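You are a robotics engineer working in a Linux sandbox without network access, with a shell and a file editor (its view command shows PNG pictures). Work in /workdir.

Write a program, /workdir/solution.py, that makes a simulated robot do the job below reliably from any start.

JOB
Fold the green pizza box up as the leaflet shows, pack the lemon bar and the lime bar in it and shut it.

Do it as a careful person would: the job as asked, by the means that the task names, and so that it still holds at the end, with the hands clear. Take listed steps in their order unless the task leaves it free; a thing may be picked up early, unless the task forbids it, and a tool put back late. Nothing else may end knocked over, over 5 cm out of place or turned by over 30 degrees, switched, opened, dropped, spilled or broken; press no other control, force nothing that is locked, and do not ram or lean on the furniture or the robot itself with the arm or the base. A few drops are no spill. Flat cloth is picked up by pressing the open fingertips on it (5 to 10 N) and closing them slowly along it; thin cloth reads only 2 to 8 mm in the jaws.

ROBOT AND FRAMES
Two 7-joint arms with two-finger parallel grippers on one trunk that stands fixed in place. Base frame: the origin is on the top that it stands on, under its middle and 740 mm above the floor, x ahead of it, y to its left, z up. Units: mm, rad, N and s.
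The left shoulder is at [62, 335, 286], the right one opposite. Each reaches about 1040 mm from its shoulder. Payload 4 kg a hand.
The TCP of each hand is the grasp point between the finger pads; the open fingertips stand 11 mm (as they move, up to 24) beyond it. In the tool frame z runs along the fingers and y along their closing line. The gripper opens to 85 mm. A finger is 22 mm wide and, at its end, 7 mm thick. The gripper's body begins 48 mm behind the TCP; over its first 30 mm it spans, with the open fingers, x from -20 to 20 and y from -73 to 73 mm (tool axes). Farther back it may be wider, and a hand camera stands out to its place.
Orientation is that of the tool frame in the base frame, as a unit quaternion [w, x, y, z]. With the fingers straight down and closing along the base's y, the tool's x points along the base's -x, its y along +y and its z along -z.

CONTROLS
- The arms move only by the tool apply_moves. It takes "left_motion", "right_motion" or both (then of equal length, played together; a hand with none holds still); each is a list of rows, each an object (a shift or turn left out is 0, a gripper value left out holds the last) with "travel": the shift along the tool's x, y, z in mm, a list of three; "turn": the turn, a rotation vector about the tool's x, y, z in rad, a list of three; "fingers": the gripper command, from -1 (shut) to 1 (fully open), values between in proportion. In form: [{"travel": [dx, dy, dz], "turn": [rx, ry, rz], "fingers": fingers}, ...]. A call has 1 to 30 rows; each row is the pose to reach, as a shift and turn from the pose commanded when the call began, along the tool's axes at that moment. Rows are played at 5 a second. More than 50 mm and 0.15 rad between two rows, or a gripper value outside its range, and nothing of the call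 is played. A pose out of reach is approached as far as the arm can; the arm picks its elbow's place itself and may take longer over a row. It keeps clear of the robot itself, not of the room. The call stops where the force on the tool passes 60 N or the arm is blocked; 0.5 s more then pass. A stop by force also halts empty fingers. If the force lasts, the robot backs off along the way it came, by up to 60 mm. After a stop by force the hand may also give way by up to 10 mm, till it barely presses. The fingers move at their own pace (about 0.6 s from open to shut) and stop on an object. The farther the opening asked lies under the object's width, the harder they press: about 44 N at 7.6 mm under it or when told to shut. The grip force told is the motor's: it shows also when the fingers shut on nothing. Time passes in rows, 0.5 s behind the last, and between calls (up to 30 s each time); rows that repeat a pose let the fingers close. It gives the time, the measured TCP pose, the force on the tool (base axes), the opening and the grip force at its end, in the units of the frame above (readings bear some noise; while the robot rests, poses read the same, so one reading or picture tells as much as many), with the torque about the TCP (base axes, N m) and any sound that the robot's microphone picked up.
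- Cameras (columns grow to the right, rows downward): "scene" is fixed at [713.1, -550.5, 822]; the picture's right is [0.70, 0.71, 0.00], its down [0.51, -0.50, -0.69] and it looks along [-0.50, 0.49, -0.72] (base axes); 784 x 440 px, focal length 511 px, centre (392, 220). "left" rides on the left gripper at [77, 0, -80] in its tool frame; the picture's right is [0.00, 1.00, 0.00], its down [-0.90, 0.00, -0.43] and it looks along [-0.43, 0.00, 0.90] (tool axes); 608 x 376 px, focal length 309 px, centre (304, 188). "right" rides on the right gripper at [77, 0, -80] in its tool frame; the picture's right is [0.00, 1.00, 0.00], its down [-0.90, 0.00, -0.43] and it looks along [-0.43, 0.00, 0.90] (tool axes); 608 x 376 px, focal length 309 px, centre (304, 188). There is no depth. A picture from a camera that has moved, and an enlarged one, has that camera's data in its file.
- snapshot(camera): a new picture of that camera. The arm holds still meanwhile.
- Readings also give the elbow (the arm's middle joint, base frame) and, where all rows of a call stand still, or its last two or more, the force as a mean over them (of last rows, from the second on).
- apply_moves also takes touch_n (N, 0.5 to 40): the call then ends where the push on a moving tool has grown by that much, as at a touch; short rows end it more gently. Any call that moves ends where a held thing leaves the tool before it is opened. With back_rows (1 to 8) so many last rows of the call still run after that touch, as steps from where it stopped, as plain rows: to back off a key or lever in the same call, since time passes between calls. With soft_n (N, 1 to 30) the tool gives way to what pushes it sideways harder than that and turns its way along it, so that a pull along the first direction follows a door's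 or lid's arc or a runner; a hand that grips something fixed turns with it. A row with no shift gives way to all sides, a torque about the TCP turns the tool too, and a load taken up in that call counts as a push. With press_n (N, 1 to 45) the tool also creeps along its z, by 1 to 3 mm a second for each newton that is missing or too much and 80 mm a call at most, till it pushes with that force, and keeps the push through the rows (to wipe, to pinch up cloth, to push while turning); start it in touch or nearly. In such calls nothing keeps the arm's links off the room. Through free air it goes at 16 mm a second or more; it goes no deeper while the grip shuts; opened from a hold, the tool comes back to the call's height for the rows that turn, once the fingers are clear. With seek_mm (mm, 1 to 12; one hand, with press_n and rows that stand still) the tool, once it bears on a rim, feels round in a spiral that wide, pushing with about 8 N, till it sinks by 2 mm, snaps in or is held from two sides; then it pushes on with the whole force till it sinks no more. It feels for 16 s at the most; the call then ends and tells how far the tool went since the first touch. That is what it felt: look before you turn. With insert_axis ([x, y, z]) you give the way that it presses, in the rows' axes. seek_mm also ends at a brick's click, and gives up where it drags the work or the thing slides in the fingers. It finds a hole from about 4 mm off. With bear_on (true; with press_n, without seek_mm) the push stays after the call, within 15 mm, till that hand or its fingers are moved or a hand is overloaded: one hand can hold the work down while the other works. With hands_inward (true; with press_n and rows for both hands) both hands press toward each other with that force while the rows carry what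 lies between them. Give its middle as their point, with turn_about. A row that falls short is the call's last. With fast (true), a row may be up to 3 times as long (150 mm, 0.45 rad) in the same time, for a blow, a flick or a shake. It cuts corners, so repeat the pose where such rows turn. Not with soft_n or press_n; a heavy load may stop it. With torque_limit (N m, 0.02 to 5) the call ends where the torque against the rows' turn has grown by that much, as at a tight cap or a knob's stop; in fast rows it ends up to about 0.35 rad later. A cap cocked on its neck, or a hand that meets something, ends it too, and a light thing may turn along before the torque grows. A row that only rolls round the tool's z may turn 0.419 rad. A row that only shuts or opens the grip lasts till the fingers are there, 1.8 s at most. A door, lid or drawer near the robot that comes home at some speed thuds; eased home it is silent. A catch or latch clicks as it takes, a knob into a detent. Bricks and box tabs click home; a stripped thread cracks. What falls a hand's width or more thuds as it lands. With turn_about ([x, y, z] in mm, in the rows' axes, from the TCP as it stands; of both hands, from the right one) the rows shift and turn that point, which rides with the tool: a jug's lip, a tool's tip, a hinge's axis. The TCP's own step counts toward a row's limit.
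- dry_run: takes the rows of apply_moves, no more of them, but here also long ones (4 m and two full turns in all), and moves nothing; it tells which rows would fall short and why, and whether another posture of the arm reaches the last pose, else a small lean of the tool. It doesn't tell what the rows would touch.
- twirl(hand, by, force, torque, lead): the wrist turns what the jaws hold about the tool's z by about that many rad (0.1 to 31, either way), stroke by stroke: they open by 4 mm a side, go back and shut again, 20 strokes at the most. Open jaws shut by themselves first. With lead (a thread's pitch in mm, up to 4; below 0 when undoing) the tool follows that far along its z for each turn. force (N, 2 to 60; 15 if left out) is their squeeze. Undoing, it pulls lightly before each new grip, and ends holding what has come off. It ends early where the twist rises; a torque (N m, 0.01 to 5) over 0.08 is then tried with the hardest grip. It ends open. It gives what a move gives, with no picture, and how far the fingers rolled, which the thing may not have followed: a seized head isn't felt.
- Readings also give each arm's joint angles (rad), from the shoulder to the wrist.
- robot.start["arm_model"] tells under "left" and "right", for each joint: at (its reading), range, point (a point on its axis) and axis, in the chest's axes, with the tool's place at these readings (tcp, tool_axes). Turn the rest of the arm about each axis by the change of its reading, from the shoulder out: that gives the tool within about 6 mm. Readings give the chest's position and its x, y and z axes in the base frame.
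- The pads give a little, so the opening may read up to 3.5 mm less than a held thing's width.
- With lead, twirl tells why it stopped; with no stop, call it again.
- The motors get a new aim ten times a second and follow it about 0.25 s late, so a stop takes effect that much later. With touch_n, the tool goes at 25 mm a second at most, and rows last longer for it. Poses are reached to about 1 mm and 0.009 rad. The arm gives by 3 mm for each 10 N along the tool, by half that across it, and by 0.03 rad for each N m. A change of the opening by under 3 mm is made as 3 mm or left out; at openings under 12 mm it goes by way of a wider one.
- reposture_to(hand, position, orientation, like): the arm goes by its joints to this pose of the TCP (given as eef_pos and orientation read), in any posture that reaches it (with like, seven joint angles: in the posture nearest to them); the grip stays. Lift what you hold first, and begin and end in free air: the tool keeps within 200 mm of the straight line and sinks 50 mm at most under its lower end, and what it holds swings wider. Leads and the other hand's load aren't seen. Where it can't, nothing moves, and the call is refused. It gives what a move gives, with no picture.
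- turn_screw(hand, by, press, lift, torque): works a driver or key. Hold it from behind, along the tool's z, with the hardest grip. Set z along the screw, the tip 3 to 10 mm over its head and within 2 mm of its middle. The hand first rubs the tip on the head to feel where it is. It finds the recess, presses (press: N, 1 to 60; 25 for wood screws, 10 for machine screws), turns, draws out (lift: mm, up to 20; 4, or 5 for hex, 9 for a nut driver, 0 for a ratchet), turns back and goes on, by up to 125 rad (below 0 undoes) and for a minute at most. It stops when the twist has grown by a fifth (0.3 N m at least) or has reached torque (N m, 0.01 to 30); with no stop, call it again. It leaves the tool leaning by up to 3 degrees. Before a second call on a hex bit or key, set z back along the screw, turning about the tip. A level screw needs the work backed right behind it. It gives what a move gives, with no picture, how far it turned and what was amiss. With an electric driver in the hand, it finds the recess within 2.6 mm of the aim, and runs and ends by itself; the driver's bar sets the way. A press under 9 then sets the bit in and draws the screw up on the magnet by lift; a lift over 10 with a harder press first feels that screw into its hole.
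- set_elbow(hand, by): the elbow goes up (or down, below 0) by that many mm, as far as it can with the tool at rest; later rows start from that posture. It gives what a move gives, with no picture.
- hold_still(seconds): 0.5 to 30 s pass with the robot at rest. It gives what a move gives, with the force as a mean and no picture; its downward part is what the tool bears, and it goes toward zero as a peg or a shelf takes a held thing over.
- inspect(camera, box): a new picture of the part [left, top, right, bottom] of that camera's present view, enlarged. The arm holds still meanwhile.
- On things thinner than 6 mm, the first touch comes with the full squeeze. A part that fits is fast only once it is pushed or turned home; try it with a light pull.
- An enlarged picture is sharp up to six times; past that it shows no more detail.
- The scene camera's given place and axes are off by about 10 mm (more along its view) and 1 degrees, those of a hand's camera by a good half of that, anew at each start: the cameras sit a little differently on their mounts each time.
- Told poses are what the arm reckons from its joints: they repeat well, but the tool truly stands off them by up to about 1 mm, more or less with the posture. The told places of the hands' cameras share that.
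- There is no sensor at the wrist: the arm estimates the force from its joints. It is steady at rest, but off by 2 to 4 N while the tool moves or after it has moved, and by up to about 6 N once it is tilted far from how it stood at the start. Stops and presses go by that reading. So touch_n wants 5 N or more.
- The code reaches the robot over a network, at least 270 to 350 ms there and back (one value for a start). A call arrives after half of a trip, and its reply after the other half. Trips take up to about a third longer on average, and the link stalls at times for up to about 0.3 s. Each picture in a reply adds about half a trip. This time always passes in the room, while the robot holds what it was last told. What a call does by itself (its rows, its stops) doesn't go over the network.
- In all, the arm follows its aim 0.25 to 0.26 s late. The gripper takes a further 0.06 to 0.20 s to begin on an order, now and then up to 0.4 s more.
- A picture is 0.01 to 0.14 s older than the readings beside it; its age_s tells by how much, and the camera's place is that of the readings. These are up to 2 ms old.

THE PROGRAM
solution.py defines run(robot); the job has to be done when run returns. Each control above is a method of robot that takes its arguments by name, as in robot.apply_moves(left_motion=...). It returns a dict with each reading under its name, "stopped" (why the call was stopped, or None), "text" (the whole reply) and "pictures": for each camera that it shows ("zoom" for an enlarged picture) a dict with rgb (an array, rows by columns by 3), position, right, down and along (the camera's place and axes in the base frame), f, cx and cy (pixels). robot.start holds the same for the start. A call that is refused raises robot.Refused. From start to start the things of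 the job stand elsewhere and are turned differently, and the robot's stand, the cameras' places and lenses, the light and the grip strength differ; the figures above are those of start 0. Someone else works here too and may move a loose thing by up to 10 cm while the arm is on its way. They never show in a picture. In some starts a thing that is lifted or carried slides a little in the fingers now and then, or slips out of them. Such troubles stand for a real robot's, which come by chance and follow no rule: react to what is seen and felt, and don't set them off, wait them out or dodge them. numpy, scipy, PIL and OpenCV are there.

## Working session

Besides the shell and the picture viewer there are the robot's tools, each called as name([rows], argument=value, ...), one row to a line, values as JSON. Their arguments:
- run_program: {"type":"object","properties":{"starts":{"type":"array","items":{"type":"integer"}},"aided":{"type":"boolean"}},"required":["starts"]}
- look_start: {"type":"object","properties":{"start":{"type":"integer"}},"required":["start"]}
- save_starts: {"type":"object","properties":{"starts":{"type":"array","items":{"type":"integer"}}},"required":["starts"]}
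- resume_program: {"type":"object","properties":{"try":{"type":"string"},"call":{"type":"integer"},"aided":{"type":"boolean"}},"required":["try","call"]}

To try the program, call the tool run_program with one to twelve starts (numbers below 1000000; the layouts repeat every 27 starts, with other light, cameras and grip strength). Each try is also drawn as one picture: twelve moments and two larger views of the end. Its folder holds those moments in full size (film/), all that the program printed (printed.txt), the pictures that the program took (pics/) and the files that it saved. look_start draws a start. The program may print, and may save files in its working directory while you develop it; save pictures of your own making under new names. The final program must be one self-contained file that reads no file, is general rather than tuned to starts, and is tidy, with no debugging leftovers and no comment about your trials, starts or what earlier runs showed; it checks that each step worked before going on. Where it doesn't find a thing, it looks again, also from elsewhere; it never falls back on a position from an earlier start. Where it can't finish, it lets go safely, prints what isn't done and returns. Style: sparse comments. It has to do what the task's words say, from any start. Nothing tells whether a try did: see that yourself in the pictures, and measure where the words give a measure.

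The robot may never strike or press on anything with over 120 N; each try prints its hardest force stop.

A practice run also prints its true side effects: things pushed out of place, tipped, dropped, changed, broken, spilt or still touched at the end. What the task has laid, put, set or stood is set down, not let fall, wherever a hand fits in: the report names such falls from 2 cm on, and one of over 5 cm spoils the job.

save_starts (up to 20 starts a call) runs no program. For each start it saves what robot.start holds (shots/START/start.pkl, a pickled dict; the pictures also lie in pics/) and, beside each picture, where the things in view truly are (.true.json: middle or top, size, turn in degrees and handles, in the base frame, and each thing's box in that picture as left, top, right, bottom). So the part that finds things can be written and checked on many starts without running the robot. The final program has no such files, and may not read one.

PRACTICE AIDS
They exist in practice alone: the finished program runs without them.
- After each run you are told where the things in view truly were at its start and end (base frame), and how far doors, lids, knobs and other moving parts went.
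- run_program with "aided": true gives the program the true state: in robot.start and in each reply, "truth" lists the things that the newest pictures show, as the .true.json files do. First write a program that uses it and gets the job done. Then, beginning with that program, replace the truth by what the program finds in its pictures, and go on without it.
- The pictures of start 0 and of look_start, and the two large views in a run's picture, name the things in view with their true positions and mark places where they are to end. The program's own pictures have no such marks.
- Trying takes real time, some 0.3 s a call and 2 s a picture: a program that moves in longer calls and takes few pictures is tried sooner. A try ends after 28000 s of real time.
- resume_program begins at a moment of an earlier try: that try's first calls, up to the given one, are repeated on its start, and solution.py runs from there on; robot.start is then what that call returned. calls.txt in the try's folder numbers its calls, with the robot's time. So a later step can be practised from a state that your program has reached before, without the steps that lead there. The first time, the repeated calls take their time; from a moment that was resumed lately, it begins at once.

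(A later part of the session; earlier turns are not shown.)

```bash
cd /workdir && cat src/e_plan.py src/f_pilot.py
```

```text
# ---------------------------------------------------------------- planning: where the box has to lie, and which hand does what

def strain(margin, easy):
    return np.where(margin < 0, np.inf, 1.5 * np.clip(1 - margin / easy, 0, 1) ** 2)


def body(hand, p, R, w):
    """Balls of the hand and its arm, their radii, the slack of the joints and the roll of the last."""
    shape = hand_balls(w)
    elbow, wrist, roll, slack = arm_shape(hand, p, R)
    arm, radii = arm_balls(hand, elbow, wrist)
    return np.concatenate([p[..., None, :] + shape[:, :3] @ R.swapaxes(-1, -2), arm], -2), np.r_[shape[:, 3], radii], slack, roll


def box_gap(room, shapes, spots):
    """Room round the box at each spot; below zero also where it would hang too far over the table's edge."""
    points = np.unique(np.round(np.vstack([box_points(shape, 30, filled=False) for shape in shapes])), axis=0)
    gap = room.support(spots) - 60
    for flat in (True, False):
        chosen, at = points[(points[:, 2] < 4) == flat], np.flatnonzero(gap > -20)
        if len(chosen):
            gap[at] = np.minimum(gap[at], room.gap(place_all(chosen, spots[at]), flat).min(1, initial=99) - 5)
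    return gap


def way_cost(room, hand, way, spots):
    """Cost at each spot, and the balls of the arm and the hand's barrel there."""
    p, R = place_all(np.array([q.p for q in way.poses]), spots), yaw(spots[:, 2])[:, None] @ np.array([q.R for q in way.poses])
    elbow, wrist, roll, slack = arm_shape(hand, p, R)
    cost = way.cost + room.shunned[hand, id(way.at)] + strain(np.where(np.ptp(roll, axis=1) < 180, slack.min(1), -1), 35)
    if way.footing:
        cost += strain(room.support(place_all(np.array(way.footing, float), spots)) - 12, 12)
    at = np.flatnonzero(cost < np.inf)
    balls, radii, _, _ = body(hand, p[at], R[at], max(q.w for q in way.poses))
    cost[at] += strain((room.gap(balls) - radii).min((1, 2)) - 4, 25)
    barrel = np.stack([p - 215 * R[..., 2], p - 120 * R[..., 2]], -2)
    return cost, np.concatenate([arm_balls(hand, elbow, wrist)[0], barrel], -2).astype(np.float32)


def in_step(a, b):
    k = np.arange(max(len(a.poses), len(b.poses)))
    return np.minimum(k, len(a.poses) - 1), np.minimum(k, len(b.poses) - 1)


def pairings(step):
    """(cost, index, index) of the ways in which the two hands keep clear of each other."""
    if not hasattr(step, "pairs"):
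        balls = [[balls_of(way.poses) for way in part] for part in step.parts]
        step.pairs = []
        for (i, a), (j, b) in itertools.product(*map(enumerate, step.parts)):
            if abs(a.line - b.line) < 120:
                k, m = in_step(a, b)
                gap = ball_gap(balls[0][i][0][k], balls[0][i][1], balls[1][j][0][m], balls[1][j][1]).min()
                if gap > 2:
                    step.pairs.append((float(strain(gap, 16)) + ((a.line - b.line) / 80) ** 2, i, j))
        step.pairs.sort(key=lambda pair: pair[0] + step.parts[0][pair[1]].cost + step.parts[1][pair[2]].cost)
    return step.pairs


def cast(room, step, spots):
    """The least cost of a step with the box at each spot, and the hands and ways that give it."""
    total, roles = strain(box_gap(room, step.shapes, spots), 15), [None] * len(spots)
    at = np.flatnonzero(total < np.inf)
    best, chosen, options = np.full(len(at), np.inf), np.zeros(len(at), int), []
    cost_of = functools.cache(lambda hand, part, i: way_cost(room, hand, step.parts[part][i], spots[at]))
    pairs = pairings(step) if len(step.parts) > 1 else [(0, i, None) for i in range(len(step.parts[0]))]
    for (cost, i, j), hand in itertools.product(pairs if len(at) else [], HANDS):
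        own, arm = cost_of(hand, 0, i)
        option = {hand: step.parts[0][i]}
        if j is not None and (own + cost < best).any():
            option[OTHER[hand]] = step.parts[1][j]
            other, other_arm = cost_of(OTHER[hand], 1, j)
            own = own + other + cost
            near, (k, m), radii = np.flatnonzero(own < best), in_step(*option.values()), np.r_[[57] * 8, 45, 45]
            own[near] += strain(ball_gap(arm[near][:, k], radii, other_arm[near][:, m], radii).min(1), 55)
        if len(option) == len(step.parts):
            chosen[own < best], best = len(options), np.minimum(own, best)
            options.append(option)
    total[at] += best
    for s, k in zip(at[best < np.inf], chosen[best < np.inf]):
        roles[s] = options[k]
    return total, roles


def bar_gap(points, spot):
    local = unplace(points, spot)
    return norm(np.maximum(abs(local) - BAR * [0.5, 0.5, 1], 0))


def shift_cost(a, b):
    d = a[..., None, :] - b
    return 3 + norm(d[..., :2]) / 120 + abs(wrap(d[..., 2])) / 30


class Plan:
    """The cost of every step at every station of a grid, and of all that is left from there on."""

    def __init__(self, room, spot, order):
        grid = np.mgrid[60:361:15, -330:331:22, -60:61:12].reshape(3, -1).T + np.array([0, 0, round(spot[2] / 180) * 180.0])
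        grid = grid[box_gap(room, [SIDES_UP], grid) > 0]
        casts = {step: cast(room, step, grid) for stage in order for step in stage}
        useful = np.min([cost for cost, _ in casts.values()], 0) < np.inf
        self.room, self.order, self.stations, self.ruled_out = room, order, grid[useful], []
        self.own = {step: cost[useful] for step, (cost, _) in casts.items()}
        self.roles = {step: list(itertools.compress(roles, useful)) for step, (_, roles) in casts.items()}

    def reckon(self, bars):
        """Bars that lie in a step's way add to its cost, for they have to be put aside."""
        self.known, self.cost = {}, {}
        for step, own in self.own.items():
            at = np.flatnonzero(own < np.inf)
            self.cost[step] = own.copy()
            self.cost[step][at] += self.hindrance(step, self.stations[at], bars)

    def hindrance(self, step, spots, bars):
        points = place_all(box_points(step.shapes[0], 40, filled=False), spots)
        failures = sum(6.0 * (norm(spots - spot) < 45) for failed, spot in self.ruled_out if failed is step)
        return failures + sum(0.6 * (bar_gap(points, bar).min(1) < 25) for bar in bars)

    def rule_out(self, step, spot):
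        self.ruled_out.append((step, spot))
        raise Trouble(step.name + " is not possible here")

    def pending(self, left):
        return next(([step for step in stage if step in left] for stage in self.order if left.intersection(stage)), [])

    def ahead(self, left):
        """Cost of the steps that are left, for each station where the next of them may be done."""
        if not left:
            return np.zeros(len(self.stations))
        if left not in self.known:
            self.known[left] = np.min([self.cost[step] + self.onward(left - {step}, self.stations) for step in self.pending(left)], 0)
        return self.known[left]

    def onward(self, left, spots):
        """The same with the box at any spot, from where it may be shifted first."""
        if not left:
            return np.zeros(len(spots))
        ahead = self.ahead(left)
        good = np.argsort(ahead)[:250]
        nearest = cKDTree(self.stations / [15, 22, 12]).query(spots / [15, 22, 12], distance_upper_bound=0.9)[1]
        return np.minimum(np.r_[ahead, np.inf][nearest], (shift_cost(spots, self.stations[good]) + ahead[good]).min(1, initial=np.inf))

    def choices(self, left, spot, bars, movable):
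        """(cost, step, station or None for here, roles) for what to do next, the best first."""
        found = []
        for step in self.pending(left):
            cost, roles = cast(self.room, step, spot[None])
            cost = cost + self.hindrance(step, spot[None], bars) + np.minimum(self.onward(left - {step}, spot[None]), 1e3)
            found.append((cost[0], step, None, roles[0]))
            if movable:
                cost = self.cost[step] + shift_cost(spot, self.stations) + np.minimum(self.onward(left - {step}, self.stations), 1e3)
                found += [(cost[k], step, self.stations[k], self.roles[step][k]) for k in np.argsort(cost)[:60]]
        return sorted((choice for choice in found if choice[0] < np.inf), key=first)


# ---------------------------------------------------------------- finding ways through the room

def polar(hand, pose):
    """Bearing and distance of the wrist from the shoulder, height, roll and lean: moves in these keep the joints in range."""
    _, wrist, roll, _ = arm_shape(hand, pose.p, pose.R)
    d = wrist - shoulder(hand)
    return np.r_[angle_of(d[0], d[1]), norm(d[:2]), pose.p[2], roll, stance(pose.R)[1]]


def polar_course(hand, corners):
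    """Places and orientations of the rows that lead through polar corners."""
    course = []
    for a, b in zip(corners, corners[1:]):
        d, out = b - a, max(a[1], b[1]) + 120
        swing = np.radians(abs(d[0])) * out + abs(d[1]) + np.radians(norm(d[4:])) * WRIST
        n = int(np.ceil(max(np.hypot(swing, d[2]) / 44, (abs(d[0] + d[3]) + norm(d[4:])) / 7.6)))
        course += [a + d * k / n for k in range(1, n + 1)]
    course = np.array(course or corners[-1:])
    R = tool(course[:, 0] + course[:, 3], course[:, 4:])
    return np.c_[shoulder(hand)[:2] + toward(course[:, 0], course[:, 1]).T + WRIST * R[:, :2, 2], course[:, 2]], R


def sweep(hand, a, b):
    return [Pose(p, R, b.w) for p, R in zip(*polar_course(hand, [polar(hand, a), polar(hand, b)]))]


def arrays(poses):
    return np.array([q.p for q in poses]), np.array([q.R for q in poses]), max(q.w for q in poses)


def bodies(hand, poses):
    return body(hand, *arrays(poses))


def perches(room, hand):
    """Poses well above the table from which a hand can look on or keep out of the way."""
    bearing, out, z, roll = np.mgrid[-108:109:12, 130:500:60, 240:331:90, -135:136:45].reshape(4, -1)
    p, R = np.c_[shoulder(hand)[:2] + toward(bearing, out).T, z], tool(bearing + roll)
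    balls, radii, slack, _ = body(hand, p, R, 0)
    usable = (slack > 25) & ((room.gap(balls) - radii).min(1) > 30)
    return p[usable], R[usable], balls[usable], radii


class Flight:
    """A search for the legs that take the hands to their goals one at a time. A state gives each hand's polar place."""

    def __init__(self, pilot, goals, movers):
        self.pilot, self.movers, self.chance = pilot, movers, np.random.default_rng(1)
        ends = pilot.arms.aim, {**pilot.arms.aim, **goals}
        self.w = {h: max(end[h].w for end in ends) for h in HANDS}
        self.start, self.end = ({h: tuple(polar(h, end[h])) for h in HANDS} for end in ends)
        self.funnels = {h: [(end[h].p, max(-20, self.gaps(h, *arrays([end[h]])[:2], state)[0] - 3))
                            for end, state in zip(ends, (self.start, self.end))] for h in HANDS}

    def body(self, hand, p, R):
        balls, radii, slack, _ = body(hand, p, R, self.w[hand])
        load = self.pilot.load.get(hand, np.zeros((0, 3)))
        return np.concatenate([balls, p[:, None] + load @ R.swapaxes(1, 2)], 1), np.r_[radii, np.zeros(len(load))], slack

    def gaps(self, hand, p, R, state):
        """Room round the arm at each pose; none where the joints can't take it."""
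        balls, radii, slack = self.body(hand, p, R)
        other = self.body(OTHER[hand], *polar_course(OTHER[hand], np.array([state[OTHER[hand]]])))
        gap = np.minimum(self.pilot.room.gap(balls), self.pilot.things.query(balls, distance_upper_bound=110)[0]) - radii
        return np.where(slack > -4, np.minimum(gap.min(1), ball_gap(balls, radii, *other[:2]) - 6), -99)

    def leg(self, hand, state, goal, lifts):
        best, loaded = (np.inf, None), hand in self.pilot.load
        for lift in (None, *lifts):
            corners = np.array([state[hand], state[hand], goal, goal])
            corners[1:3, 2] = corners[1:3, 2] if lift is None else corners[:, 2].max() + lift
            p, R = polar_course(hand, corners)
            cost = 0.08 * len(p) + 0.3 * cramped(hand, p, R).sum() + loaded * p[:, 2].max() / 80
            if cost < best[0]:
                gaps = self.gaps(hand, p, R, state)
                least = np.min([np.minimum(6, gap + norm(p - end) / 20) for end, gap in self.funnels[hand]], 0)
                cost += (np.clip(1 - gaps / (16 if loaded else 35), 0, 1) ** 2).sum() if (gaps > least).all() else np.inf
                best = min(best, (cost, (hand, p, R)), key=first)
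        return best

    def legs(self, a, b, lifts=()):
        options = []
        for order in itertools.permutations(h for h in HANDS if a[h] != b[h]):
            state, total, legs = dict(a), 0, []
            for hand in order:
                cost, leg = self.leg(hand, state, b[hand], lifts) if total < np.inf else (total, None)
                state[hand], total, legs = b[hand], total + cost, legs + [leg]
            options.append((total, legs))
        return min(options, key=first)

    def wander(self, state):
        hand = self.chance.choice(self.movers)
        corners = np.array([self.start[hand], self.end[hand], state[hand]])
        via = corners[self.chance.integers(3, size=6), range(6)] + self.chance.normal(0, [22, 110, 0, 25, 3, 3])
        via[2] = self.chance.choice([90, 120, 160, 200] if hand in self.pilot.load else [HOVER, HOVER, 240, 330, 400])
        return {**state, hand: tuple(via)}

    def search(self):
        """Tries the direct courses; if they are blocked or tight, grows chains of random states from both ends."""
        best, trees = self.legs(self.start, self.end, (0, 30, 60, 110, 180)), ([[self.start]], [[self.end]])
        for k in range(1500):
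            if best[0] < 7 + k / 25:
                break
            grown, other = trees[k % 2], trees[1 - k % 2]
            chain = min((grown[i] for i in self.chance.integers(len(grown), size=2)), key=len)
            chain = chain + [self.wander(chain[-1])]
            if self.legs(*chain[-2:])[0] < np.inf:
                grown.append(chain)
                for far in (other[0], other[self.chance.integers(len(other))]):
                    if self.legs(chain[-1], far[-1])[0] < np.inf:
                        states = (chain + far[::-1])[::-1 if k % 2 else 1]
                        costs, legs = zip(*map(self.legs, states, states[1:]))
                        best = min(best, (sum(costs), sum(legs, [])), key=first)
        if best[0] == np.inf:
            raise NoWay("there is no clear way for the hands")
        return best[1]


class Pilot:
    """Moves the hands between the things; load holds the points of a carried bar in the tool frame."""

    def __init__(self, arms, room):
        self.arms, self.room, self.things, self.load = arms, room, None, {}
        self.perches = {h: perches(room, h) for h in HANDS}

    def perch(self, hand, sight=None, busy=(), elsewhere=False):
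        """A pose near the present one, or elsewhere, that sees the points of sight and is clear of the other hand's busy poses."""
        p, R, balls, radii = self.perches[hand]
        now = self.arms.aim[hand]
        roll = arm_shape(hand, p, R)[2] - arm_shape(hand, now.p, now.R)[2]
        cost = (norm(p - now.p) + 3 * abs(roll)) / 2500 + 0.8 * cramped(hand, p, R) + np.maximum(-SIDE[hand] * p[:, 1], 0) / 200
        cost += elsewhere * 1.5 * np.exp(-(norm(p - now.p) + 2 * abs(roll)) / 150)
        if sight is None:
            cost += abs(SIDE[hand] * p[:, 1] - 520) / 300 + abs(p[:, 0] - 380) / 600 - p[:, 2] / 600
        else:
            seen = ((sight - p[:, None]) @ R - LENS) @ turn([0, -LENS_TILT, 0])
            up, across = seen[..., 0] / seen[..., 2], seen[..., 1] / seen[..., 2]
            cost += p[:, 2] / 900 - 2 * ((abs(across) < 0.92) & (up < 0.57) & (up > -0.15)).mean(1)
        other, best = bodies(OTHER[hand], busy)[:2] if busy else None, (np.inf, 0)
        for k in np.argsort(cost):
            if cost[k] > best[0]:
                break
            best = min(best, (cost[k] + (3 * strain(ball_gap(balls[k], radii, *other).min() - 10, 70) if busy else 0), k))
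        if best[0] == np.inf:
            raise NoWay("one hand finds no place clear of the other")
        return Pose(p[best[1]], R[best[1]], now.w if hand in self.load else 0)

    def bring(self, goals, free=HANDS):
        """Takes the hands to their goals; free hands may be sent out of the way, or aside to be untwisted."""
        self.fly(goals, free)
        twisted = [h for h in goals if h in free and self.arms.twisted(h)]
        if twisted:
            self.fly({h: self.perch(h) for h in free}, free)
            for h in twisted:
                self.arms.reposture(h, self.arms.aim[h])
            self.fly(goals, free)

    def fly(self, goals, free):
        widths = {h: q.w for h, q in {**self.arms.aim, **goals}.items()}
        legs = [(h, [Pose(*row, widths[h]) for row in zip(p, R)]) for h, p, R in Flight(self, goals, sorted({*goals, *free})).search()]
        while legs:
            batch = dict([legs.pop(0)])
            if legs and legs[0][0] not in batch and self.apart(dict([*batch.items(), legs[0]])):
                batch.update([legs.pop(0)])
            self.arms.must(batch, 48, carrying=bool(self.load))
        for hand in goals:
            self.arms.settle([hand])
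            if hand not in self.load:
                self.arms.mend_elbow(hand)

    @staticmethod
    def apart(rows):
        left, right = (bodies(h, evened(rows)[h]) for h in HANDS)
        gaps = ball_gap(*left[:2], *right[:2])
        return gaps.min() > min(30, gaps[0] - 3, gaps[-1] - 3)


class Hand:
    """One hand in its part of a step; it takes and gives poses in the box's frame."""

    def __init__(self, arms, name, way, spot, confirm_box):
        self.arms, self.name, self.at, self.spot, self.confirm_box = arms, name, way.at, spot, confirm_box

    def placed(self, poses):
        return [q.placed(self.spot) for q in poses]

    def go(self, step, *poses):
        self.arms.must({self.name: self.placed(poses)}, step)

    def together(self, other, step, poses, other_poses):
        self.arms.must({self.name: self.placed(poses), other.name: self.placed(other_poses)}, step)

    def touch(self, force, step, *poses):
        """Whether the hand met that force on its way."""
        return self.arms.play({self.name: between([self.arms.aim[self.name], *self.placed(poses)], step)}, touch_n=force) is not None

    def pose(self):
        p, R, w = self.arms.pose(self.name)
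        return Pose(unplace(p, self.spot), yaw(-self.spot[2]) @ R, self.arms.aim[self.name].w)

    def force(self):
        return self.arms.force(self.name) @ yaw(self.spot[2])

    def ease_onto(self, pose, depth):
        rows = between([self.arms.aim[self.name], *self.placed([pose.raised(7)])], 28)
        self.arms.must({self.name: rows + between(self.placed([pose.raised(7), pose.raised(-depth)]), 6)}, 30)

    def hold(self, force):
        self.ease_onto(self.at, 6)
        self.arms.bear_on(self.name, force)
        self.confirm_box()

    def feel_table(self, at):
        """The height to ask for so that the fingertip just clears the table, felt on the card."""
        self.ease_onto(at(CARD), 4.5)
        return self.pose().p[2] - at(CARD - 0.4).p[2] + 0.2

    def push(self, at, force):
        """How deep to aim for that force."""
        idle, outward, depth = self.force(), at(0).p - at(1).p, 6.0
        for _ in range(3):
            self.go(6, at(depth))
            lack = force - (self.force() - idle) @ outward
            depth += np.clip(lack / 1.5, 0, 6)
            if lack < 3:
                break
        return depth

    def pinch(self):
        self.go(25, self.at)
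        self.arms.grip(self.name, 1)
```

```bash
cd /workdir && cat src/b_vision.py
```

```text
# ---------------------------------------------------------------- seeing

AREA = (-320, -800, 720, 960)


def robot_balls(reading, poses):
    balls = [(-5, 0, 25, 56), (-5, 0, 70, 45)] + [(x, 0, 83, 36) for x in range(-110, 51, 20)]
    balls += [(-5 - 0.29 * k, 0, 95 + 0.957 * k, 34) for k in range(0, 600, 25)]
    for h in HANDS:
        balls += [(60, 330 * SIDE[h], z, 54) for z in range(10, 290, 25)]
        hand = hand_balls(poses[h].w)
        balls += np.c_[hand[:, :3] @ poses[h].R.T + poses[h].p, hand[:, 3] + 3].tolist()
        chain = [shoulder(h), np.array(reading[h + "_elbow"], float), poses[h].p - WRIST * poses[h].R[:, 2]]
        balls += [(*c, 66) for a, b in zip(chain, chain[1:]) for c in along_edge(a, b, 30)]
    return np.array(balls, float)


class View:
    """A picture from a hand's camera; error is a shift and a turn in its axes, and balls give the robot, which hides a part of it."""

    def __init__(self, picture, hand, error, balls):
        self.told = np.array(picture["position"], float), np.array([picture[k] for k in ("right", "down", "along")], float)
        self.f, self.centre = picture["f"], np.array([picture["cx"], picture["cy"]]) - 0.5
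        self.hand, self.error = hand, error
        self.rgb = cv2.GaussianBlur(np.asarray(picture["rgb"], np.float32), (0, 0), 0.7)
        r, g, b = np.moveaxis(self.rgb + 4, -1, 0)
        self.green = (g - r) / (g + r)
        self.card = (self.green > 0.13) & (g > 0.97 * b) & (b > 0.75 * r) & (g > 16)
        hue = cv2.cvtColor(self.rgb / 255, cv2.COLOR_RGB2HSV)[..., 0]
        yellowish = (g - b > 12 + 0.07 * g) & (g > 45)
        self.bar = {"lemon": yellowish & (hue > 40) & (hue < 61), "lime": yellowish & (hue > 59) & (hue < 102)}
        self.glare = (g > 225) & (g - b < 30)
        self.open = np.ones(g.shape, np.uint8)
        eye, axes = self.frame()
        ring = np.linspace(0, 360, 16, endpoint=False)
        for centre, radius in zip((balls[:, :3] - eye) @ axes.T, balls[:, 3]):
            far = norm(centre)
            if far > radius + 8 and centre[2] > 0:
                u = np.cross(centre, [0.6, 0.8, 0.01])
                u, v = u / norm(u), np.cross(centre / far, u / norm(u))
                rim = centre + np.multiply.outer(cos(ring), u) * radius * 1.05 + np.multiply.outer(sin(ring), v) * radius * 1.05
                uv = self.centre + self.f * rim[:, :2] / np.maximum(rim[:, 2:], 0.1 * far)
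                cv2.fillConvexPoly(self.open, np.round(uv).astype(np.int32), 0)
        self.face = np.clip((self.green - 0.01) / 0.16, 0, 1) * (b > 0.7 * r)
        unprinted = cv2.morphologyEx(self.face, cv2.MORPH_CLOSE, np.ones((9, 9)))
        self.greenness = (2 * unprinted - 1) * self.open * ~(self.bar["lemon"] | self.bar["lime"])

    def frame(self):
        eye, axes = self.told
        return eye + self.error[:3] @ axes, turn(self.error[3:]) @ axes

    def project(self, P):
        eye, axes = self.frame()
        d = (P - eye) @ axes.T
        return self.centre + self.f * d[..., :2] / np.maximum(d[..., 2:], 10)

    def ground(self, uv, z=0.0):
        eye, axes = self.frame()
        rays = np.c_[(uv - self.centre) / self.f, np.ones(len(uv))] @ axes
        return eye + rays * ((z - eye[2]) / np.minimum(rays[:, 2:], -1e-3))

    def read(self, image, uv, smooth=False):
        """Values of an image at pixel places; 0 outside."""
        if smooth:
            return ndimage.map_coordinates(image, [uv[..., 1], uv[..., 0]], order=1)
        u, v = np.moveaxis(np.round(np.clip(uv, -2, 4000)).astype(int), -1, 0)
        within = (u >= 0) & (v >= 0) & (u < image.shape[1]) & (v < image.shape[0])
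        return image[v * within, u * within] * within.reshape(within.shape + (1,) * (image.ndim - 2))


def covered(eye, P, moves):
    """Whether a panel stands between the eye and each point, in the box frame."""
    hit = np.zeros(len(P), bool)
    for name, (R, t) in moves.items():
        a, b = (eye - t) @ R, (P - t) @ R
        k = (CARD / 2 - a[2]) / (b[:, 2] - a[2] + 1e-9)
        hit |= (k > 0) & ((1 - k) * norm(b - a) > 5) & inside(PANELS[name][1], a + (b - a) * k[:, None])
    return hit


class Rims:
    """The panels' edges in short pieces: middle, half of the piece, and the direction out of the panel."""

    def __init__(self):
        rows = []
        for i, (name, (parent, outline)) in enumerate(PANELS.items()):
            hinges = [o[[0, -1]] for of, o in PANELS.values() if of == name] + [outline[[0, -1]]] * bool(parent)
            for a, b in zip(outline, np.roll(outline, -1, 0)):
                out = np.cross((b - a) / norm(b - a), UP)
                out = -out if inside(outline, (a + b) / 2 + 0.3 * out) else out
                middles = along_edge(a, b, 7, 0.5)
                for p in middles:
                    hinge = any(norm(p - c) + norm(p - d) < norm(c - d) + 0.05 for c, d in hinges)
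                    rows.append((i, hinge, *p, *(b - a) / len(middles) / 2, *out))
        rows = np.array(rows)
        self.panel, self.cut = rows[:, 0].astype(int), rows[:, 1] == 0
        self.p, self.half, self.out = rows[:, 2:5], rows[:, 5:8], rows[:, 8:]

    def posed(self, moves):
        R, t = (np.array([moves[name][k] for name in PANELS])[self.panel] for k in (0, 1))
        p, half, out = (np.einsum("nij,nj->ni", R, v) for v in (self.p, self.half, self.out))
        return p + t, half, out, R[:, :, 2]


RIMS = Rims()


class Sketch:
    """The model as a view would show it: its faces are green, its cut edges are not."""

    def __init__(self, view, spot, angles):
        moves, eye = folded(angles), unplace(view.frame()[0], spot)
        p, half, out, face = RIMS.posed(moves)
        corners = p[:, None] + np.stack([-half, half, half, -half], 1) + CARD / 2 * np.stack([face, face, -face, -face], 1)
        pieces = np.round(((view.project(place(corners, spot)) + 0.25) * 16).clip(-1e5, 1e5)).astype(np.int32)
        self.view, self.showing = view, ~covered(eye, p + out, moves)
        image = np.zeros(np.multiply(view.open.shape, 2), np.uint8)
        for i, corner in itertools.product(range(len(PANELS)), (0, 3)):
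            cv2.fillPoly(image, [pieces[RIMS.panel == i, corner].copy()], 255, shift=3)
        for chosen, value in (~RIMS.cut, 255), (RIMS.cut & self.showing & (((eye - p) * out).sum(1) > 0), 0):
            for piece in pieces[chosen]:
                cv2.fillConvexPoly(image, piece, value, shift=3)
        self.image = cv2.GaussianBlur(cv2.resize(image, view.open.shape[::-1], interpolation=cv2.INTER_AREA), (0, 0), 1) / np.float32(255)
        self.uv, ends = (view.project(place(q, spot)) for q in (p, p + half))
        self.along = (ends - self.uv) / np.maximum(norm(ends - self.uv), 1e-6)[:, None]
        self.scale = np.maximum(view.f / norm(p - eye), 1)
        self.showing &= norm(np.cross(half, p - eye)) > 1.2 * norm(p - eye)

    def marks(self, reach):
        """Slides the drawn edges across the picture, by up to reach mm: pieces found, their pixels and normals, pieces tried."""
        view, n = self.view, int(2 * reach)
        normal = self.along[:, ::-1] * [1, -1] * self.scale[:, None]
        line = self.uv[:, None] + np.arange(-n - 9, n + 10)[:, None] / 2 * normal[:, None]
        tried = np.flatnonzero(self.showing & view.read(view.open, line[:, n:-n:6]).all(1))
        drawn = view.read(self.image, line[tried, n:-n], True)
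        edgy = np.ptp(drawn[:, 4:-4], axis=1) > 0.5
        tried, drawn = tried[edgy], drawn[edgy]
        seen = np.mean([view.read(view.face, line[tried] + k * self.along[tried, None], True) for k in (-1.5, 0, 1.5)], 0)
        seen = np.lib.stride_tricks.sliding_window_view(np.where(view.read(view.open, line[tried]), seen, 3), 19, axis=1)
        misfit = ((seen - drawn[:, None]) ** 2).mean(2) / drawn.var(1)[:, None] + 0.1 * np.linspace(-1, 1, 2 * n + 1) ** 2
        k = misfit[:, 1:-1].argmin(1) + 1
        a, b, c = (misfit[np.arange(len(k)), k + d] for d in (-1, 0, 1))
        found = (b < 0.6) & (b <= np.minimum(a, c))
        offset = (k - n + 0.5 * (a - c) / np.maximum(a - 2 * b + c, 1e-6))[found] / 2
        at = tried[found]
        return at, self.uv[at] + offset[:, None] * normal[at], normal[at] / self.scale[at, None] ** 2, tried

    def likeness(self):
        found, *_, tried = self.marks(3)
        return 1.6 * len(found) - 0.6 * len(tried) + (self.image * self.view.greenness).sum() / 400


class Mounts:
    """How the two hand cameras truly sit, as a shift and a turn of each, and how well that is known."""

    def __init__(self):
        self.errors, self.trust = np.zeros((2, 6)), np.diag(np.tile([5, 5, 7, 0.5, 0.5, 0.5], 2) ** -2.0)

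    def learn(self, fit):
        self.errors, self.trust = fit.mounts, fit.trust


class Fit(NamedTuple):
    spot: np.ndarray
    angles: dict
    errors: np.ndarray
    mounts: np.ndarray
    trust: np.ndarray
    share: float
    doubt: float
    blur: dict

    def mend(self, views):
        for view, error in zip(views, self.errors):
            view.error = error


def fit_box(views, mounts, spot, angles, watch=(), reaches=(6, 4, 3)):
    """Draws the model's edges onto those in the pictures. Besides its place and hinges, the cameras' mounts and
    each view's own small error are free; the views are left mended."""
    loose = [name for name in PANELS if name in watch or abs(angles.get(name, 0)) > 4]
    start = np.r_[spot, [angles.get(name, 0) for name in loose], mounts.errors.ravel(), np.zeros(6 * len(views))]
    prior = linalg.block_diag(np.diag(np.r_[60, 60, 20, [20 if name in watch else 2 for name in loose]] ** -2.0), mounts.trust,
                              np.diag(np.tile([1, 1, 1, 0.2, 0.2, 0.2], len(views)) ** -2.0))
    n, x = 3 + len(loose), start.copy()
    share_out = np.kron(np.c_[np.eye(2)[[HANDS.index(v.hand) for v in views]], np.eye(len(views))], np.eye(6))
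    shape = lambda x: {**angles, **dict(zip(loose, x[3:n]))}
    points = lambda x: place(RIMS.posed(folded(shape(x)))[0], x[:3])

    def set_errors():
        for v, error in zip(views, (share_out @ x[n:]).reshape(-1, 6)):
            v.error = error

    set_errors()
    for reach in reaches:
        marks, P = [Sketch(v, x[:3], shape(x)).marks(reach) for v in views], points(x)
        moves, J = np.stack([(points(x[:n] + d) - P) / 0.01 for d in 0.01 * np.eye(n)], -1), []
        for k, (v, (i, _, normal, _)) in enumerate(zip(views, marks)):
            eye, axes = v.frame()
            d = (P[i] - eye) @ axes.T
            slope = np.c_[normal, -(normal * d[:, :2]).sum(1) / d[:, 2]] * v.f / d[:, 2:]
            J.append(np.c_[np.einsum("ni,nij->nj", slope @ axes, moves[i]), np.c_[-slope, np.radians(np.cross(d, slope))] @ share_out[6 * k:6 * k + 6]])
        J, x0 = np.vstack(J), x
        miss = miss0 = np.concatenate([((v.project(P[i]) - uv) * normal).sum(1) for v, (i, uv, normal, _) in zip(views, marks)])
        for width in reach, reach / 2, reach / 3, reach / 3:
            weight = 1 / (1 + (miss / width) ** 2) ** 2 / 2
            H = J.T @ (J * weight[:, None]) + prior
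            x = x - np.linalg.solve(H, J.T @ (weight * miss) + prior @ (x - start))
            miss = miss0 + J @ (x - x0)
        set_errors()
    spread = np.linalg.inv(H)
    sigma, share = np.sqrt(np.diag(spread)), (abs(miss) < 1.2).sum() / max(sum(len(m[3]) for m in marks), 20)
    return Fit(x[:3], shape(x), np.array([v.error for v in views]), x[n:n + 12].reshape(2, 6), np.linalg.inv(spread[n:n + 12, n:n + 12]),
               share, norm(sigma[:3] * [1, 1, 2]), dict(zip(loose, sigma[3:n])))


def likeness(views, spot, angles):
    return sum(Sketch(v, spot, angles).likeness() for v in views)


def study(views, mounts, spot, guesses, watch):
    """The likeliest fit: from each guess, the watched hinges are swept in turn through their ranges."""
    fits = []
    for angles in guesses:
        there = fit_box(views, mounts, spot, angles, watch, (14, 9, 5)).spot
        score = likeness(views, there, angles)
        for name, (low, high) in watch.items():
            trials = [{**angles, name: a} for a in np.arange(low, high, 4.0)]
            score, angles = max([(score + 3, angles)] + [(likeness(views, there, trial), trial) for trial in trials], key=first)
        fit = fit_box(views, mounts, there, angles, watch)
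        fits.append((likeness(views, fit.spot, fit.angles) - 3 * len(fits), fit))
    fit = max(fits, key=first)[1]
    fit.mend(views)
    return fit


def search_box(views, spot, angles):
    """The place round spot where the model covers the most green."""
    points = box_points(angles, 28)
    evidence = [cv2.blur(v.greenness, (5, 5)) for v in views]
    for shifts, turns in (np.arange(-140, 141, 14), np.arange(-42, 43, 6)), (np.arange(-12, 13, 3), np.arange(-4.5, 5, 1.5)):
        spots = spot + np.array(list(itertools.product(shifts, shifts, turns)), float)
        P = place_all(points, spots).astype(np.float32)
        score = sum(v.read(e, v.project(P)).mean(1) for v, e in zip(views, evidence))
        spot = spots[score.argmax()]
    return spot


def ground_cells(z, cell):
    return np.mgrid[AREA[0]:AREA[2]:cell, AREA[1]:AREA[3]:cell, z:z + 1].transpose(1, 2, 0, 3)[:, :, :, 0].astype(float)


def evidence(views, mask, points):
    """From -1 to 1: how many of the views that see each point find it in their mask."""
    seen, hits = (sum(v.read(v.open * k(v), v.project(points)).astype(float) for v in views) for k in (lambda v: 1, mask))
    return (2 * hits - seen) / np.maximum(seen, 1)


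def best_match(signs, cells, shape, size, turns):
    """Score and spot where a shape covers the most signs and leaves the fewest around it; cells out of sight are 0."""
    cell = norm(cells[0, 1] - cells[0, 0])
    n = int(size / cell)
    grid = np.moveaxis(np.mgrid[-n:n + 1, -n:n + 1, 0:1][..., 0] * cell, 0, -1)
    matches = []
    for a in turns:
        within = shape(grid @ yaw(a))
        kernel = 2.0 * within - ndimage.binary_dilation(within, iterations=3)
        score, seen = (cv2.filter2D(f(signs), -1, f(kernel) / abs(kernel).sum(), borderType=cv2.BORDER_CONSTANT) for f in (np.array, np.abs))
        k = np.unravel_index(score.argmax(), score.shape)
        matches.append((score[k], score[k] / max(seen[k], 0.7), np.r_[cells[k][:2], a]))
    return max(matches, key=first)[1:]


def find_blank(views):
    cells = ground_cells(CARD, 8)
    shape = lambda P: np.any([inside(outline, P) for _, outline in PANELS.values()], 0)
    score, spot = best_match(evidence(views, lambda v: v.card, cells), cells, shape, 360, range(-180, 180, 4))
    return spot if score > 0.5 else None


def bar_points(step=12.0):
    nx, ny = (int(np.ceil(size / step)) + 1 for size in BAR[:2])
    return np.mgrid[-0.5:0.5:nx * 1j, -0.5:0.5:ny * 1j, 1:2].reshape(3, -1).T * BAR


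def in_sight(view, P, spot, angles):
    hidden = covered(unplace(view.frame()[0], spot), unplace(P.reshape(-1, 3), spot), folded(angles))
    return view.read(view.open * ~view.glare, view.project(P)) * ~hidden.reshape(P.shape[:-1])


def find_bar(views, name, box, near=None):
    """Spot of a bar that lies flat, its long side along x, or None. box gives the spot and the angles of what may hide it."""
    shape = lambda P: (abs(P[..., :2]) < BAR[:2] / 2).all(-1)
    cells = ground_cells(BAR[2], 4)
    if near is not None:
        cells = cells[abs(cells[:, 0, 0] - near[0]) < 190][:, abs(cells[0, :, 1] - near[1]) < 190]
    votes = [in_sight(v, cells, *box) * (v.read(v.bar[name], v.project(cells)) - 0.3) for v in views]
    score, spot = best_match(np.sign(np.sum(votes, 0)), cells, shape, 76, range(-90, 90, 6))
    if score < 0.65:
        return None
    floor = bar_floor(spot, box[0])
    patch = np.mgrid[-70:70.1:2, -40:40.1:2, floor + 7:floor + 19:11].reshape(3, -1).T
    ramp = np.clip((BAR[:2] / 2 - abs(patch[:, :2])).min(-1) / 3, -1, 1)
    images = [cv2.blur(np.float32(v.open * (2.0 * v.bar[name] + v.glare - 1)), (3, 3)) for v in views]
    weights = [ramp * in_sight(v, place(patch, spot), *box) / norm(v.frame()[0] - [*spot[:2], 0]) ** 2 * 1e5 for v in views]
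    miss = lambda s: -sum(v.read(image, v.project(place(patch, s)), True) @ w for v, image, w in zip(views, images, weights))
    simplex = spot + 3 * np.eye(4, 3)
    return optimize.minimize(miss, spot, method="Nelder-Mead", options={"initial_simplex": simplex, "xatol": 0.2, "fatol": 1}).x


def bar_floor(bar, box):
    return CARD if (abs(unplace([*bar[:2], 0], box)[:2]) < END_Y).all() else 0


class Room:
    """The table top and the free space over it, from what the pictures show to be bare."""
    CELL, TOP = 8, 320

    def __init__(self, views, box, bars):
        cells = ground_cells(0, self.CELL)
        blank = np.any([inside(outline, unplace(cells, box)) for _, outline in PANELS.values()], 0)
        ring = ndimage.binary_dilation(blank, iterations=7) & ~ndimage.binary_dilation(blank, iterations=2)
        levels = np.arange(0, self.TOP, self.CELL)
        voxels = (cells[:, :, None] + np.multiply.outer(levels, UP)).astype(np.float32)
        free, wood = np.zeros(voxels.shape[:3], bool), []
        for v in views:
            same = [(w, w.project(cells[ring])) for w in views if w.hand == v.hand]
            usual = np.median(np.vstack([w.read(w.rgb, uv)[w.read(w.open, uv) > 0] for w, uv in same]), 0) + 4
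            red = cv2.blur(v.green, (5, 5)) * (usual[1] + usual[0]) / (usual[1] - usual[0])
            things = np.zeros_like(v.open)
            for P in [place(o, box) for _, o in PANELS.values()] + [place(np.r_[bar_points(), bar_points() * [1, 1, 0]], s) for s in bars]:
                cv2.fillConvexPoly(things, cv2.convexHull(np.round(v.project(P).clip(-4000, 4000)).astype(np.int32)), 1)
            things = cv2.dilate(things, np.ones((13, 13), np.uint8)) > 0
            bare = (red > 0.33) & (red < 1.9) | things & ndimage.binary_dilation(v.card | v.bar["lemon"] | v.bar["lime"], iterations=9)
            bare = ndimage.binary_opening(bare & (v.open > 0), iterations=3)
            free |= v.read(bare, v.project(voxels))
            woodiness = np.where(things, 1, red - 0.5 * np.log((v.rgb[..., 1] + 4) / usual[1]))
            wood.append(np.where(v.read(bare, v.project(cells)), v.read(woodiness, v.project(cells)), np.nan))
        self.table = self.table_edges(np.ma.masked_invalid(wood).mean(0), cells, np.array([box, *bars])[:, :2])
        free[:, :, 0] |= blank | (trunk_gap(cells + 80 * UP) < 45)
        height = np.where(free.any(2), levels[free.argmax(2)], self.TOP)
        self.build(np.where(self.support(cells) > 0, ndimage.grey_opening(height, 3), ndimage.grey_opening(height, 9)))

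    def build(self, height):
        cells, levels = ground_cells(0, self.CELL), np.arange(0, 800, self.CELL)
        self.height, self.shunned = height, collections.Counter()
        self.field = (ndimage.distance_transform_edt(levels >= height[..., None]).astype(np.float32) - 0.5) * self.CELL
        self.flat = self.field[:, :, :1].copy()
        for k, z in enumerate(levels):
            self.field[:, :, k] = np.minimum(self.field[:, :, k], trunk_gap(cells + z * UP))

    @staticmethod
    def table_edges(wood, cells, known):
        """Lowest and highest x and y of the table: where the wood first ends beyond the things that lie on it."""
        edges = np.zeros((2, 2))
        for axis, (lo, hi) in enumerate([(-420, 420), (-60, 240)]):
            places, across = np.moveaxis(cells, axis, 0)[:, 0, axis], np.moveaxis(cells, axis, 0)[0, :, 1 - axis]
            profile = np.ma.median(np.moveaxis(wood, axis, 0)[:, (across > lo) & (across < hi)], 1).filled(0)
            for end, sign in enumerate((-1, 1)):
                out, level = sign * places[::sign], profile[::sign]
                drop = np.convolve(level, [-0.5, -0.5, 0, 0.5, 0.5], "same")
                peaks = (drop > 0.2) & (drop == ndimage.maximum_filter1d(drop, 5)) & (out > (sign * known[:, axis]).max() + 20)
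                edges[end, axis] = sign * (out[peaks][0] if peaks.any() else out[-1])
        return edges

    def gap(self, P, flat=False):
        """Distance from points to the nearest standing thing; flat card passes under the robot's own feet."""
        field = self.flat if flat else self.field
        index = np.rint((P - [AREA[0], AREA[1], 0]) / self.CELL).astype(np.int32)
        return field.ravel()[np.ravel_multi_index(np.moveaxis(index, -1, 0), field.shape, mode="clip")]

    def support(self, P):
        """How far points lie inside the table's edges."""
        return np.minimum(P[..., :2] - self.table[0], self.table[1] - P[..., :2]).min(-1)
```

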